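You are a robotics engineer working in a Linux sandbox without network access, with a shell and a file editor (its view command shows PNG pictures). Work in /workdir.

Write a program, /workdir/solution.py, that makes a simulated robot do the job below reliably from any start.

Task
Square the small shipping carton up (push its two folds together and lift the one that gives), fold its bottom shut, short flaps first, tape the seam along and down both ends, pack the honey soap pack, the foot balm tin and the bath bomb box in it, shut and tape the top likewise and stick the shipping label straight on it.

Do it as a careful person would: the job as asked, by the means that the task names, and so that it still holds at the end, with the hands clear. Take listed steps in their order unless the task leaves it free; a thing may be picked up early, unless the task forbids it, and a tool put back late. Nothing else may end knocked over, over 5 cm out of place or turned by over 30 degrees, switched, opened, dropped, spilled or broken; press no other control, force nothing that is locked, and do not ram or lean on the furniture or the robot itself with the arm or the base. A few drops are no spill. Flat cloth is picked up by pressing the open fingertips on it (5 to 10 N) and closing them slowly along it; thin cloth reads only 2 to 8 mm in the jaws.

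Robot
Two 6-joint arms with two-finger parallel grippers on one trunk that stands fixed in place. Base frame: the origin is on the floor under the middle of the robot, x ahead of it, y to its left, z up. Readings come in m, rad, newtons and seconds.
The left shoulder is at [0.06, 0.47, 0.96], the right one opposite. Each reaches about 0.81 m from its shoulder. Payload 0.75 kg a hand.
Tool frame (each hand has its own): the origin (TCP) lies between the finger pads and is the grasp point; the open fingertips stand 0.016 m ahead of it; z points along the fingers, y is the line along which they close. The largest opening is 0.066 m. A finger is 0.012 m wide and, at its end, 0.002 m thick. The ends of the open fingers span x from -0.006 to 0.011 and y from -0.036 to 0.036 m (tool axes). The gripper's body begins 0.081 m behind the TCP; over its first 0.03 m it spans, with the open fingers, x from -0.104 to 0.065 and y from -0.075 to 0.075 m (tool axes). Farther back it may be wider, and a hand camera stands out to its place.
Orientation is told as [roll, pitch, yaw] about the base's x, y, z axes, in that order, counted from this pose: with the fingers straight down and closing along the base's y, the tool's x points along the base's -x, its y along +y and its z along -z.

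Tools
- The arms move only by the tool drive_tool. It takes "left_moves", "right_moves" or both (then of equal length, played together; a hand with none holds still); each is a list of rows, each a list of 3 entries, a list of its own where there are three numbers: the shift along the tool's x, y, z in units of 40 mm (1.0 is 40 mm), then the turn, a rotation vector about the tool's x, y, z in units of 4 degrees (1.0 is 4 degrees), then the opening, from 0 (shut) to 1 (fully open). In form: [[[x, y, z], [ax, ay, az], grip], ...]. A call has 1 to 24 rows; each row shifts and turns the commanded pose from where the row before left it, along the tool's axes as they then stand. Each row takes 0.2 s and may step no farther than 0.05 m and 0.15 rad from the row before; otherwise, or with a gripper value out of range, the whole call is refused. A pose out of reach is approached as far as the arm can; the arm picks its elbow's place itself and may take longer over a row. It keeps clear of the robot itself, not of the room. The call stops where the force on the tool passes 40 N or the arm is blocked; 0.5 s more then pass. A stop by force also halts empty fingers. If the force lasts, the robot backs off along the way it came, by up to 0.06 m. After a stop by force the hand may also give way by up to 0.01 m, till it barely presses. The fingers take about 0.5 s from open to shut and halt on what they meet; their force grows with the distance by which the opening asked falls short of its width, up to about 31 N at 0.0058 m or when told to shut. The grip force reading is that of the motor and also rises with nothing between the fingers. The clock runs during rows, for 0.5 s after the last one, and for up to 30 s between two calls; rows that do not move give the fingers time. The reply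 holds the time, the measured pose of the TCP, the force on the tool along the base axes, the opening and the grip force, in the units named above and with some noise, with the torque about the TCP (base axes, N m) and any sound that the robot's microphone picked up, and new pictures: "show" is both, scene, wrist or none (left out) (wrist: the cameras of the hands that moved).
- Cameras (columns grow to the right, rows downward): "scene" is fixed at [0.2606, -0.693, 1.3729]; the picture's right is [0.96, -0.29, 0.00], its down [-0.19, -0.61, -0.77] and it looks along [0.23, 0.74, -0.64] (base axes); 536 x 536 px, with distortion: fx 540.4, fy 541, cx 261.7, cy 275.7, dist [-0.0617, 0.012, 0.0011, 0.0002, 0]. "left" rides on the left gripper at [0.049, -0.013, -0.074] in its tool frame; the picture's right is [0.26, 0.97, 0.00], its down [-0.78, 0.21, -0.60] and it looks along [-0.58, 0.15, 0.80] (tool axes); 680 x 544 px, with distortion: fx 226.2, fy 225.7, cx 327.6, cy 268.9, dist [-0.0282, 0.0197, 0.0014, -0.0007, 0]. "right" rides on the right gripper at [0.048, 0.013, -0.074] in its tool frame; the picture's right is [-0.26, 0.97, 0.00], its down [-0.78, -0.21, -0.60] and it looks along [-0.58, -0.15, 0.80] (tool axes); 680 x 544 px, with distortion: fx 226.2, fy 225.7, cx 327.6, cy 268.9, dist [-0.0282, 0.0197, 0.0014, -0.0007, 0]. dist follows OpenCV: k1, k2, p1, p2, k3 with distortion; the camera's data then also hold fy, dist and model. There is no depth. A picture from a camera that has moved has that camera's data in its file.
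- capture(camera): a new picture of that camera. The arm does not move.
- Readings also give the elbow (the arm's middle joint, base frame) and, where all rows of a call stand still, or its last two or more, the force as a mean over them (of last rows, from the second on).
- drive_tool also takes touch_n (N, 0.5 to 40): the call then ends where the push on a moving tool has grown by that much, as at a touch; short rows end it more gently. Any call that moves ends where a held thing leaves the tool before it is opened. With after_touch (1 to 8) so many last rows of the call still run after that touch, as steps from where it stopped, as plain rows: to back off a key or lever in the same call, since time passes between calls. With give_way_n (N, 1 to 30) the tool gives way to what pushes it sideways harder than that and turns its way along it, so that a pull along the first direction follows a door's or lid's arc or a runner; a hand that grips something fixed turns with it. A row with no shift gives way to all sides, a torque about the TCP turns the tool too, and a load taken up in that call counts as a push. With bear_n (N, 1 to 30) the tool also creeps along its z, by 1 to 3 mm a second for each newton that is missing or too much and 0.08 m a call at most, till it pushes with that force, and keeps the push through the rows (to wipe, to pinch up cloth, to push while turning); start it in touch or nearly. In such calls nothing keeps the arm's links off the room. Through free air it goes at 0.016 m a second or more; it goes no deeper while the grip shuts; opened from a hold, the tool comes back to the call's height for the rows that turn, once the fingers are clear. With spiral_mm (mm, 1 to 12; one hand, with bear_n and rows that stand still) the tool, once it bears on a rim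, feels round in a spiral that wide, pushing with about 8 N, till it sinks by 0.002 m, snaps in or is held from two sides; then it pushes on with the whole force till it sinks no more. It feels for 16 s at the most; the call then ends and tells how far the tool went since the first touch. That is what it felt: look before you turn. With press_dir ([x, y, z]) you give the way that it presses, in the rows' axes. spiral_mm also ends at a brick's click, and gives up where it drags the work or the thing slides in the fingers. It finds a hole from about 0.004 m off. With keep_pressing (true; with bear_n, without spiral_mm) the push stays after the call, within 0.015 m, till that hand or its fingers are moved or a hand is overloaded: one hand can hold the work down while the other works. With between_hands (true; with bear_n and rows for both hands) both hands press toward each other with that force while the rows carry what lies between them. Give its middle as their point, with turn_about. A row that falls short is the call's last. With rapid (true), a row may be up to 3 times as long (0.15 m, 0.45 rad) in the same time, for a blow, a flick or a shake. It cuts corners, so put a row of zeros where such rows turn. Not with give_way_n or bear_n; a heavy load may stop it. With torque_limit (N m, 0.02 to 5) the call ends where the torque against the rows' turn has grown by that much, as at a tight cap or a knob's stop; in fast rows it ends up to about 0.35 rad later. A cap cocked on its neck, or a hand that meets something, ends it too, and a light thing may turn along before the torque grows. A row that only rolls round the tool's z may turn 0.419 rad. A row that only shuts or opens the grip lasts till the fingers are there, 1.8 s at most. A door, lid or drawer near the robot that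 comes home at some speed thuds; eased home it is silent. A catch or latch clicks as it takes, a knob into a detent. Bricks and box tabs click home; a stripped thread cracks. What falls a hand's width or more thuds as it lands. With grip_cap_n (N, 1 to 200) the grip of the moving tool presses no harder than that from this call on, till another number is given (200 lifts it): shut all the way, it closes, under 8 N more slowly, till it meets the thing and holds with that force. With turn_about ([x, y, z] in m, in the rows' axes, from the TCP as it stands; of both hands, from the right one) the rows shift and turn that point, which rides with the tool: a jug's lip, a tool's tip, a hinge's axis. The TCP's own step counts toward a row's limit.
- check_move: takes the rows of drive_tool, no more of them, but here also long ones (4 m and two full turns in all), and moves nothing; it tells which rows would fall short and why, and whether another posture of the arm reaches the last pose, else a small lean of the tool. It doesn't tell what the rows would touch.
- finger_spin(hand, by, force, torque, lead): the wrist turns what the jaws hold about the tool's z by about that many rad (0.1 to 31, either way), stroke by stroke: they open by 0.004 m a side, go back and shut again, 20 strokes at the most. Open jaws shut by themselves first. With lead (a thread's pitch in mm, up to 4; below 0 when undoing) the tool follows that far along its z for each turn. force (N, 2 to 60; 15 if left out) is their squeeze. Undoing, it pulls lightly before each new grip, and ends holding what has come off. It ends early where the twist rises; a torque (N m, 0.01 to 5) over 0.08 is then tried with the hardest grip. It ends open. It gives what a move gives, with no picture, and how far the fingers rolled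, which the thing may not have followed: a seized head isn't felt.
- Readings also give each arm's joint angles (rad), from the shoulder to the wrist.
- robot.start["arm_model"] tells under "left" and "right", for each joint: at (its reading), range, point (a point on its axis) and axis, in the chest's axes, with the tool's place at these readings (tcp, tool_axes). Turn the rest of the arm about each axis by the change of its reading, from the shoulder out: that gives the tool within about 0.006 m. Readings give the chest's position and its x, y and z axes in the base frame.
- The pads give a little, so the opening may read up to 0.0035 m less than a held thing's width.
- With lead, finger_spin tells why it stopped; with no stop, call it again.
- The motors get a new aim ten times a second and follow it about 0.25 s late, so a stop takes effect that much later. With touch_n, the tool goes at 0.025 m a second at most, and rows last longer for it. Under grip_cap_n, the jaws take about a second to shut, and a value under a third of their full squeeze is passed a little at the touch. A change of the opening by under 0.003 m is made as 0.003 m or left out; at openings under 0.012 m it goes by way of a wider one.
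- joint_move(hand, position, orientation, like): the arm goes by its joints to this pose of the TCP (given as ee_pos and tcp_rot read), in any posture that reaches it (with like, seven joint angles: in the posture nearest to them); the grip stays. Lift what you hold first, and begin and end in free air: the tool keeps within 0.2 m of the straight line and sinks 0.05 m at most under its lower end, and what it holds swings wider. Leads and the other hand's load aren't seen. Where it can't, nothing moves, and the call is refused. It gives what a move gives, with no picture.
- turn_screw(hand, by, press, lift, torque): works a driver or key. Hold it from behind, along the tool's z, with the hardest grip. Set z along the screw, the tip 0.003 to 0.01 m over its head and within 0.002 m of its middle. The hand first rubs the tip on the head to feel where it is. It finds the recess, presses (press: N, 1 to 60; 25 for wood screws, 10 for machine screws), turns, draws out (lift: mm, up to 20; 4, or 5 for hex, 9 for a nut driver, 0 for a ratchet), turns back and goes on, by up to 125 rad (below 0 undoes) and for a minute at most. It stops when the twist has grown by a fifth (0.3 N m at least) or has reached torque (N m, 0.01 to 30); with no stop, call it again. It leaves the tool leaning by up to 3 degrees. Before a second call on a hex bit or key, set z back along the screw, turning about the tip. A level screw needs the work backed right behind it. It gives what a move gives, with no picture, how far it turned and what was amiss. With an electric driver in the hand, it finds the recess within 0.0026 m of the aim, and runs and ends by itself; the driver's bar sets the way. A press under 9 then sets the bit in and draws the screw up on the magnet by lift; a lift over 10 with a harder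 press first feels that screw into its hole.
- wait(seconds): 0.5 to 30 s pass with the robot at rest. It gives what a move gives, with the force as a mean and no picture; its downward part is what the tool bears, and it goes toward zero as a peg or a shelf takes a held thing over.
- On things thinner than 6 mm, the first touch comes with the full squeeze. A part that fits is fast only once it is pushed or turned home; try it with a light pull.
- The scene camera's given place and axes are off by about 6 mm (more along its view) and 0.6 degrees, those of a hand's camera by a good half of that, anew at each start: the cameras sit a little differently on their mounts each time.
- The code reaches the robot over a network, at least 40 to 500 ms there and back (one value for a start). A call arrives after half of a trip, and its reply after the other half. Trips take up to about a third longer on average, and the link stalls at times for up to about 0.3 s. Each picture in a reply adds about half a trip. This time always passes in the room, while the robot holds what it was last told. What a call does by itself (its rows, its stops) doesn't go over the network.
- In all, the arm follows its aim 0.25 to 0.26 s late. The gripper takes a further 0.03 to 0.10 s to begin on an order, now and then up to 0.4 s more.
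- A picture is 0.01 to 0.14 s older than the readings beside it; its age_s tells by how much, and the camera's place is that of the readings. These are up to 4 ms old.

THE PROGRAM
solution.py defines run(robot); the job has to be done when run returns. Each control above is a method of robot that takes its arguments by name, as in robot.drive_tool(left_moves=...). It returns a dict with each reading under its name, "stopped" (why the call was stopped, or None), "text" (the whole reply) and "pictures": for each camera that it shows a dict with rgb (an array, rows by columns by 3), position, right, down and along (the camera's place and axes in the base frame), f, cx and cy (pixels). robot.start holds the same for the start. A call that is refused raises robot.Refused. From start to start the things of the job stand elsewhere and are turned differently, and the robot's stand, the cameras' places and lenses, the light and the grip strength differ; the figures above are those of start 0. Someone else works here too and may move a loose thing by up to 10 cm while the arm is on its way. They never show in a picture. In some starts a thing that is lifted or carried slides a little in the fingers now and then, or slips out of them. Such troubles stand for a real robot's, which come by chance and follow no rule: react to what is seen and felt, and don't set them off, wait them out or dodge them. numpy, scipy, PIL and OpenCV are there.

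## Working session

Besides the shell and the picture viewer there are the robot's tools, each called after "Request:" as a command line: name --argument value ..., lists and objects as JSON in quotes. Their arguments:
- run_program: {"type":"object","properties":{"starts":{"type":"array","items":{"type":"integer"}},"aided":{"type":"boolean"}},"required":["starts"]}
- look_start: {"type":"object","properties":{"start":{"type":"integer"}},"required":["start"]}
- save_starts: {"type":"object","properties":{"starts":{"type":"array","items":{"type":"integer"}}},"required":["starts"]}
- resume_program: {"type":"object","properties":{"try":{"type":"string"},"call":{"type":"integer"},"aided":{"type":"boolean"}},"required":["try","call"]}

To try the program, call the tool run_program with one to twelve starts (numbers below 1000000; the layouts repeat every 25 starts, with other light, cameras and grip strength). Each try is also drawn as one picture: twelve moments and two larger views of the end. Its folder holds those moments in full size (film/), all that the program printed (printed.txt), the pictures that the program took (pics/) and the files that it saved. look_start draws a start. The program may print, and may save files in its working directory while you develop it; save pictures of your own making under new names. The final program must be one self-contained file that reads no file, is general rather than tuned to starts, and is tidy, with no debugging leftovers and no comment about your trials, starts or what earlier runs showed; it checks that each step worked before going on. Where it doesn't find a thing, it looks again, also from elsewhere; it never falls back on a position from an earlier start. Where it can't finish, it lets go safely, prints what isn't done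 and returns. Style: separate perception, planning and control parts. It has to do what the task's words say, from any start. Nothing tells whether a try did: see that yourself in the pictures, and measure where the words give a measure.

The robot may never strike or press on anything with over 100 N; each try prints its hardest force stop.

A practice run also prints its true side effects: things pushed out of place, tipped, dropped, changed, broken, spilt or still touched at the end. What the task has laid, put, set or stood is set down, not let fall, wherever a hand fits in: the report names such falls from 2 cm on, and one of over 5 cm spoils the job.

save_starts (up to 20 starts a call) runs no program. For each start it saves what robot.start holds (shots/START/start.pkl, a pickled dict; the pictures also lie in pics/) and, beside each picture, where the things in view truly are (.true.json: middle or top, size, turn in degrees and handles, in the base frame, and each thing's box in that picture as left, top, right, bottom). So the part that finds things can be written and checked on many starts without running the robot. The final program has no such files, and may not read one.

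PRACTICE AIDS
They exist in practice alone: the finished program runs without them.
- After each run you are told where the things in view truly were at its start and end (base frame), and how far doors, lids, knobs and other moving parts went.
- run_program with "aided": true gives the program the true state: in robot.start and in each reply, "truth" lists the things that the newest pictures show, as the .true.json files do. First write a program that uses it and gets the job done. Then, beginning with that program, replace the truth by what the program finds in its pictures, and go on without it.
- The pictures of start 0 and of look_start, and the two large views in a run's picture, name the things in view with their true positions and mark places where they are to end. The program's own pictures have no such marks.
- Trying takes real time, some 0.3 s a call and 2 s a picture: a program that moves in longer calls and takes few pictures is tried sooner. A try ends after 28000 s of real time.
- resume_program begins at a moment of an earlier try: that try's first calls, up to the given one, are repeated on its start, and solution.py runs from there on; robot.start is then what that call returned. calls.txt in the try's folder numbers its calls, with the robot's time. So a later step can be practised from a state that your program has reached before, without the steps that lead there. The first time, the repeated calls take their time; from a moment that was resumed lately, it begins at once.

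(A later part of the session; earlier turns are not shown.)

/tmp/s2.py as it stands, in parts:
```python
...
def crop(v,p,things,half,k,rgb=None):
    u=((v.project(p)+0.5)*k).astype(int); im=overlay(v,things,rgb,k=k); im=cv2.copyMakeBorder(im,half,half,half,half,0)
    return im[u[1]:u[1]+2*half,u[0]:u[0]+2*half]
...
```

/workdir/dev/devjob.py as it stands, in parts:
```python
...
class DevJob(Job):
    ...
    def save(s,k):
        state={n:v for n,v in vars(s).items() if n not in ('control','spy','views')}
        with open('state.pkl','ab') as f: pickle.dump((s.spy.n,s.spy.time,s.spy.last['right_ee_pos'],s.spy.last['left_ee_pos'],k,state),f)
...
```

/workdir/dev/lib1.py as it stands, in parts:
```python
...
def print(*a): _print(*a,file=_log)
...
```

```bash
cd /workdir; cmp solution.py /tmp/solution_092.py && echo same; python3 - <<'EOF'
from PIL import Image,ImageDraw
import glob
ds=sorted(glob.glob('runs/092_start*'))
num=lambda p:int(p.split('/')[-1].split('_')[0])
W=Image.new('RGB',(1800,1440))
for i,d in enumerate(ds):
    x,y=900*(i%2),288*(i//2)
    fs=[sorted(glob.glob(d+f'/pics/*_{c}.png'),key=num)[-1] for c in ('scene','left','right')]
    for k,f in enumerate(fs):
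        im=Image.open(f).convert('RGB')
        if k: im=im.crop((60,0,600,480))
        W.paste(im.resize((300,288)),(x+300*k,y))
    ImageDraw.Draw(W).text((x+4,y+4),d[-3:],fill=(255,255,0))
W.save('/tmp/a.png')
print(Image.open(sorted(glob.glob(ds[0]+'/film/*'))[-1]).size, sorted(glob.glob(ds[0]+'/film/*')))
print(len(glob.glob(ds[0]+'/pics/*.png')))
EOF
head -5 runs/092_start110/calls.txt; grep -c . runs/092_start110/calls.txt
```

```text
same
(640, 400) ['runs/092_start110/film/00_0s.png', 'runs/092_start110/film/01_517s.png', 'runs/092_start110/film/02_1020s.png', 'runs/092_start110/film/03_1307s.png', 'runs/092_start110/film/04_1553s.png', 'runs/092_start110/film/05_1709s.png', 'runs/092_start110/film/06_1822s.png', 'runs/092_start110/film/07_1938s.png', 'runs/092_start110/film/08_2033s.png', 'runs/092_start110/film/09_2159s.png', 'runs/092_start110/film/10_2265s.png', 'runs/092_start110/film/11_2394s.png']
349
1 2.3 s joint_move
2 4.2 s joint_move
3 5.3 s wait
4 5.4 s capture
5 5.7 s capture
1662
```

View /tmp/a.png

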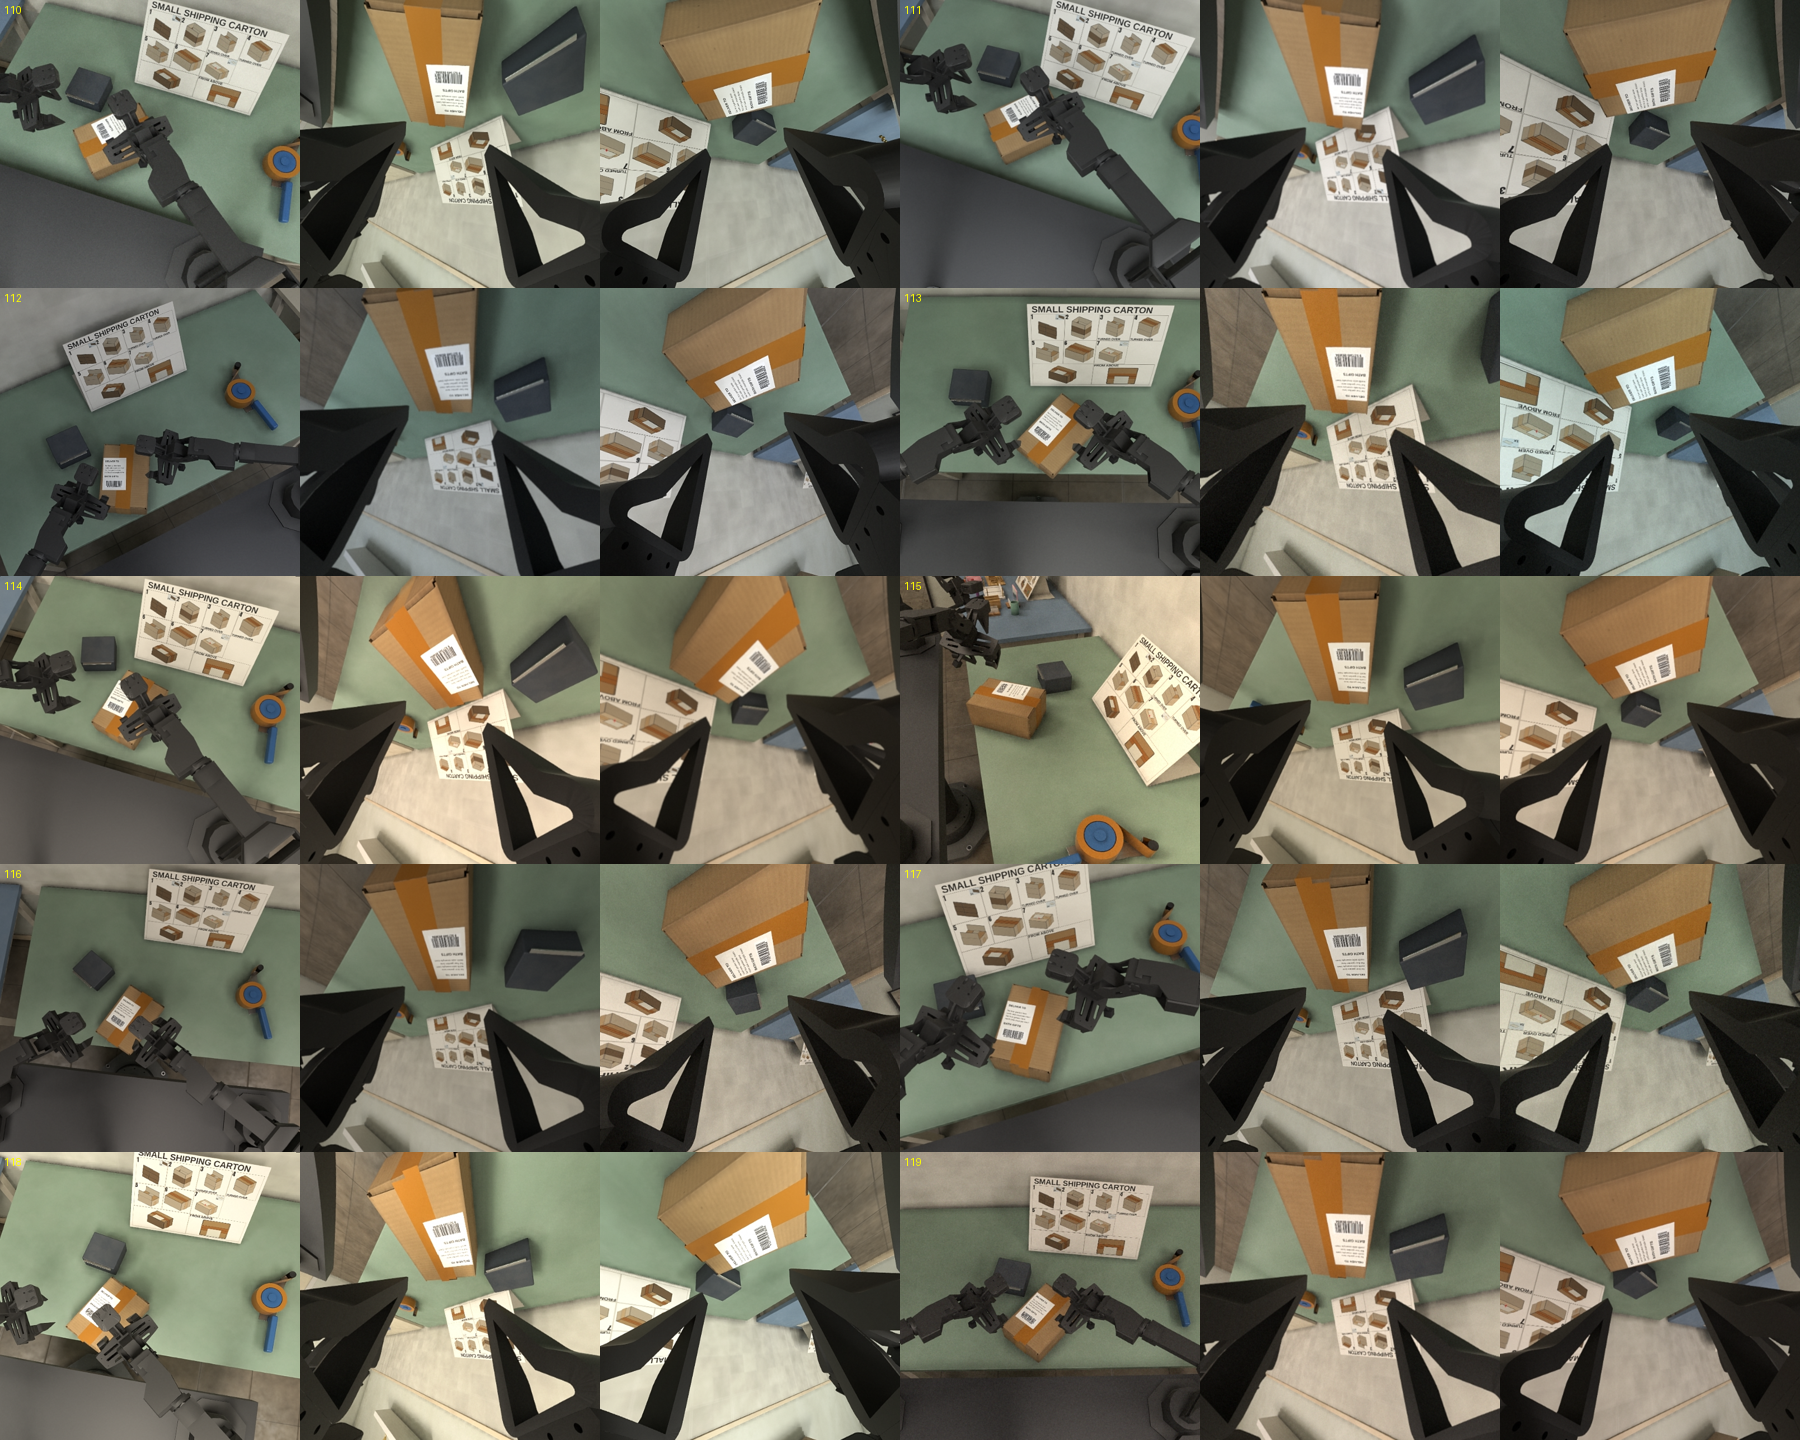

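```bash
cd /workdir; python3 - <<'EOF'
from PIL import Image,ImageDraw
import glob,re
ds=sorted(glob.glob('runs/092_start*'))
num=lambda p:int(p.split('/')[-1].split('_')[0])
W=Image.new('RGB',(1920,1300))
for i,d in enumerate(ds):
    x,y=960*(i%2),260*(i//2)
    im=Image.open(d+'/film.png').convert('RGB')
    if i==0: print(im.size)
    w,h=im.size
    W.paste(im.crop((0,h-int(w/2*400/640),w,h)).resize((960,260)),(x,y))
    ImageDraw.Draw(W).text((x+4,y+4),d[-3:],fill=(255,255,0))
W.save('/tmp/a.png')
EOF
```

```text
(1280, 1000)
```

View /tmp/a.png

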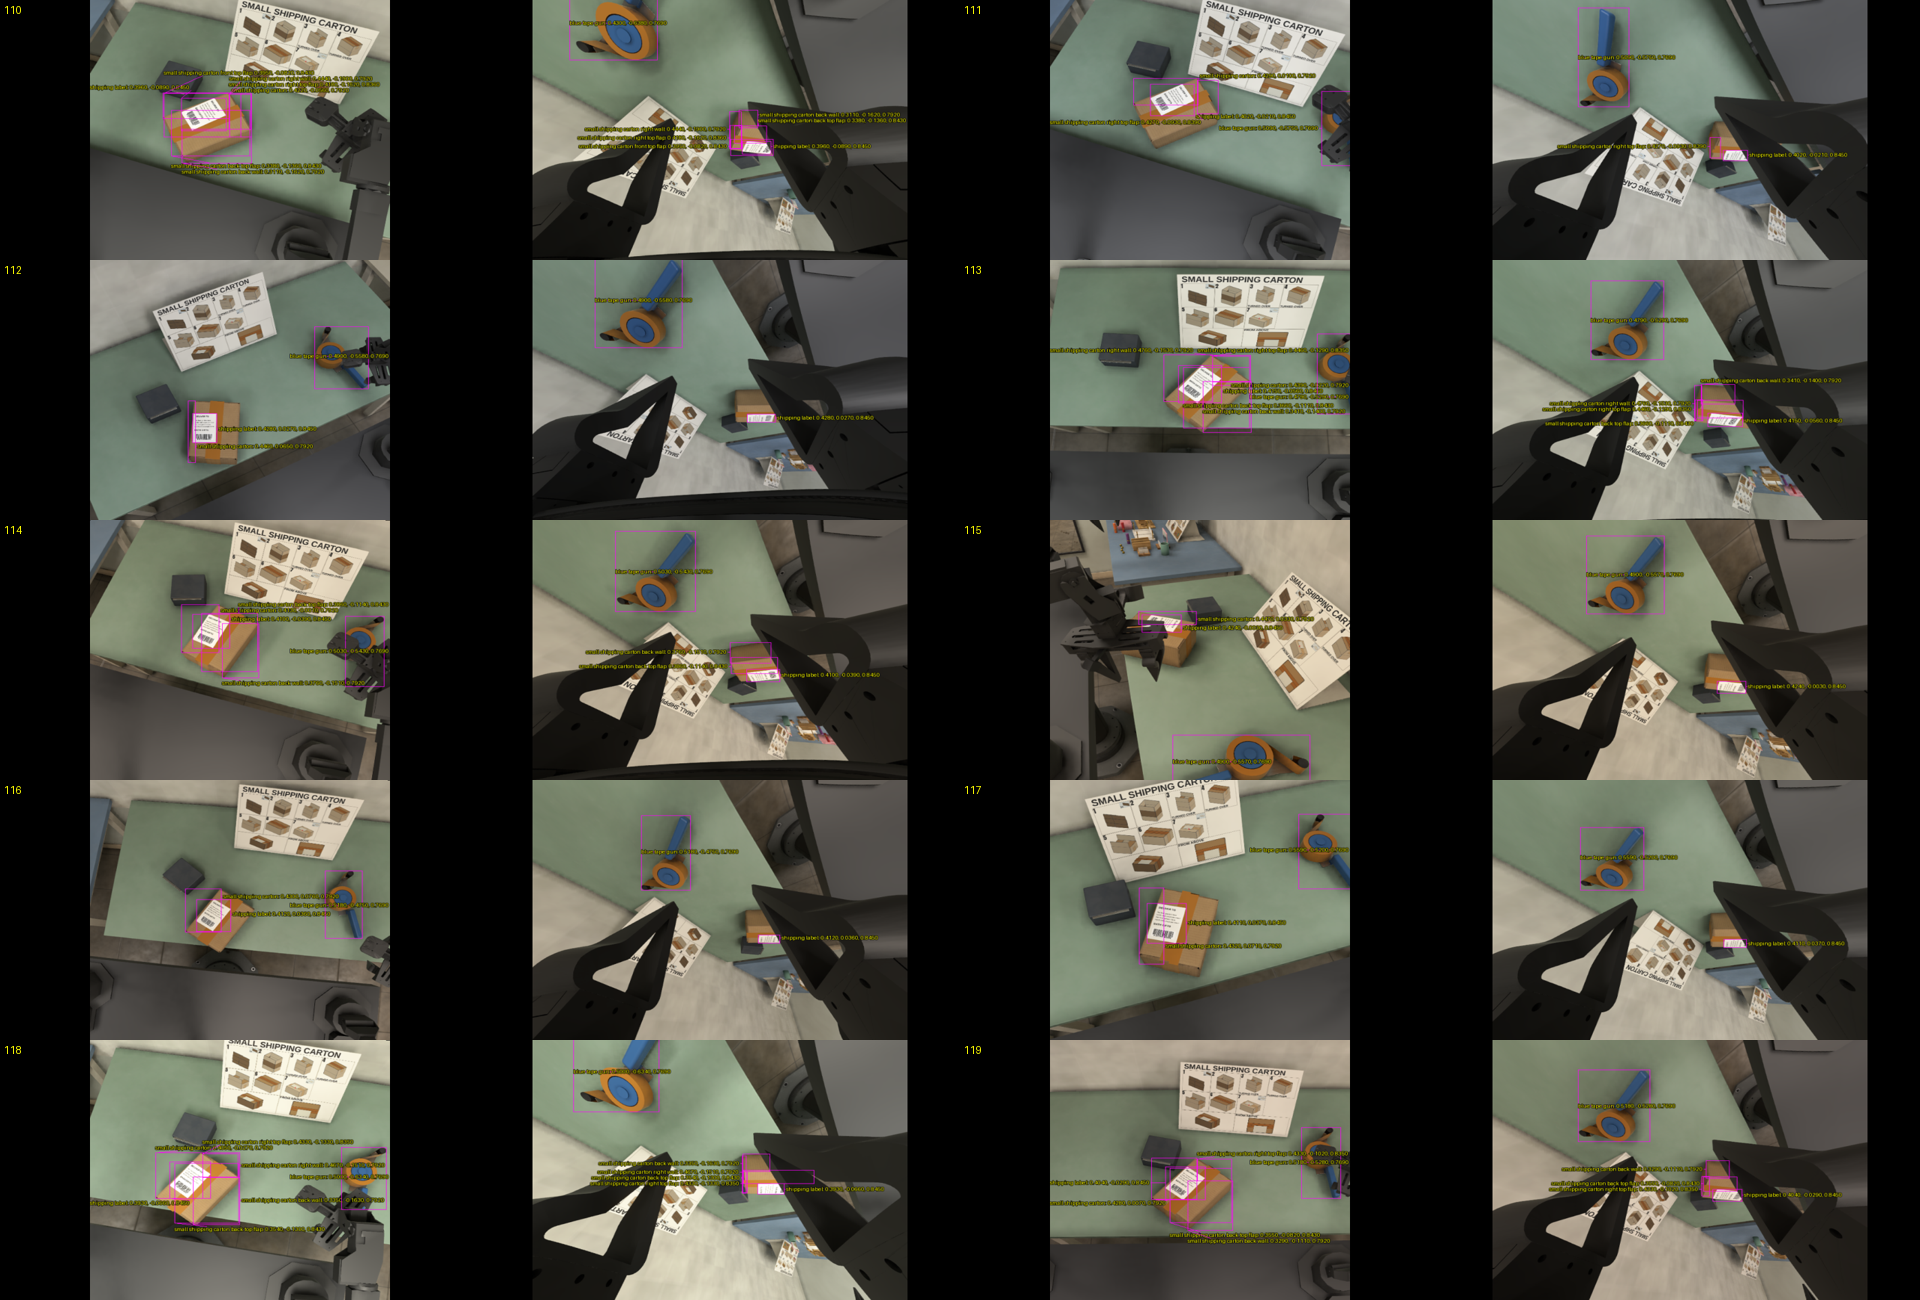

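View /workdir/runs/092_start118/film.png

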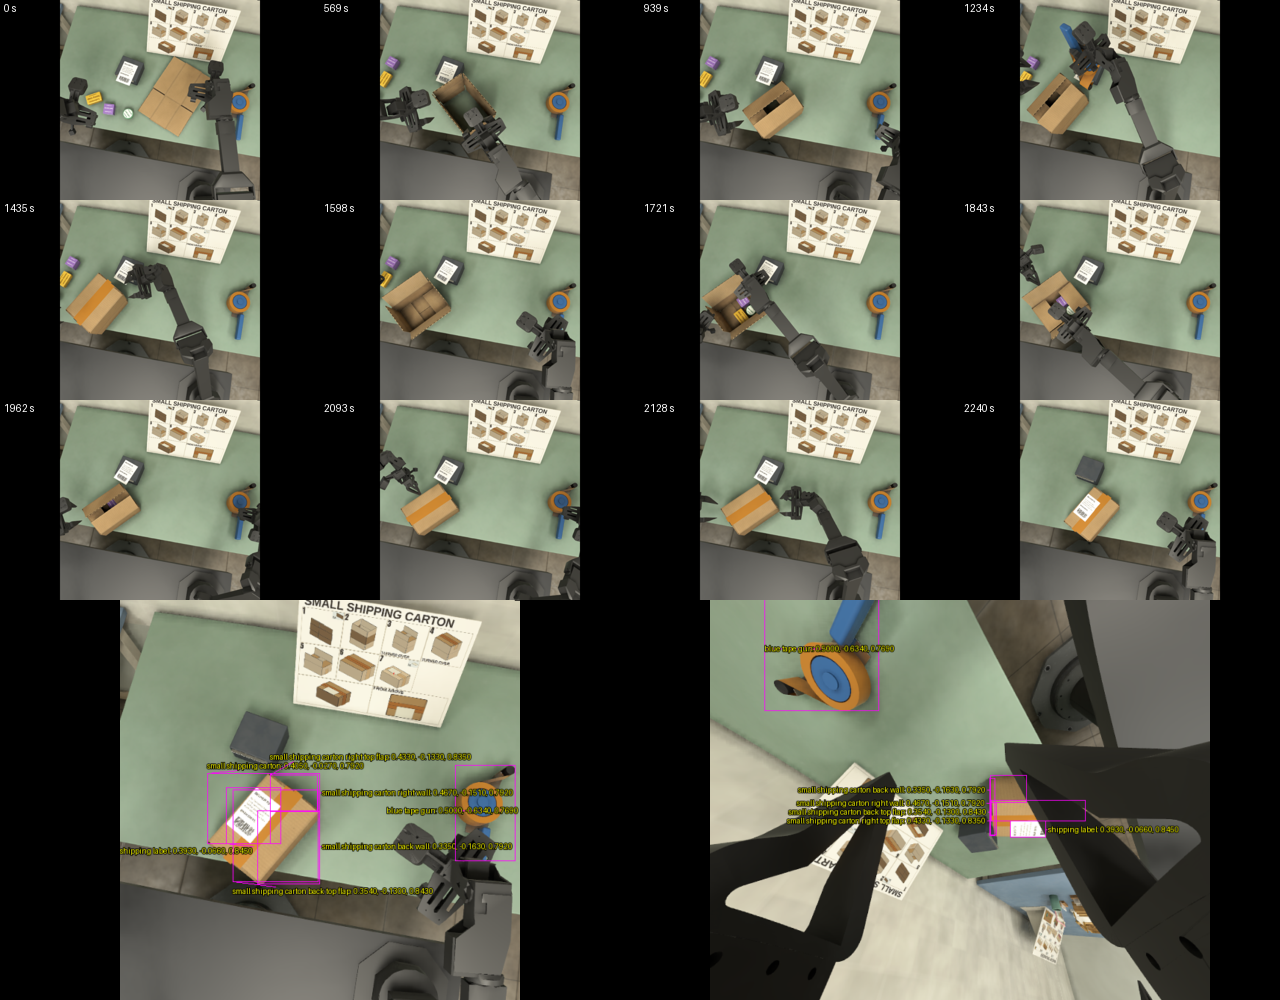

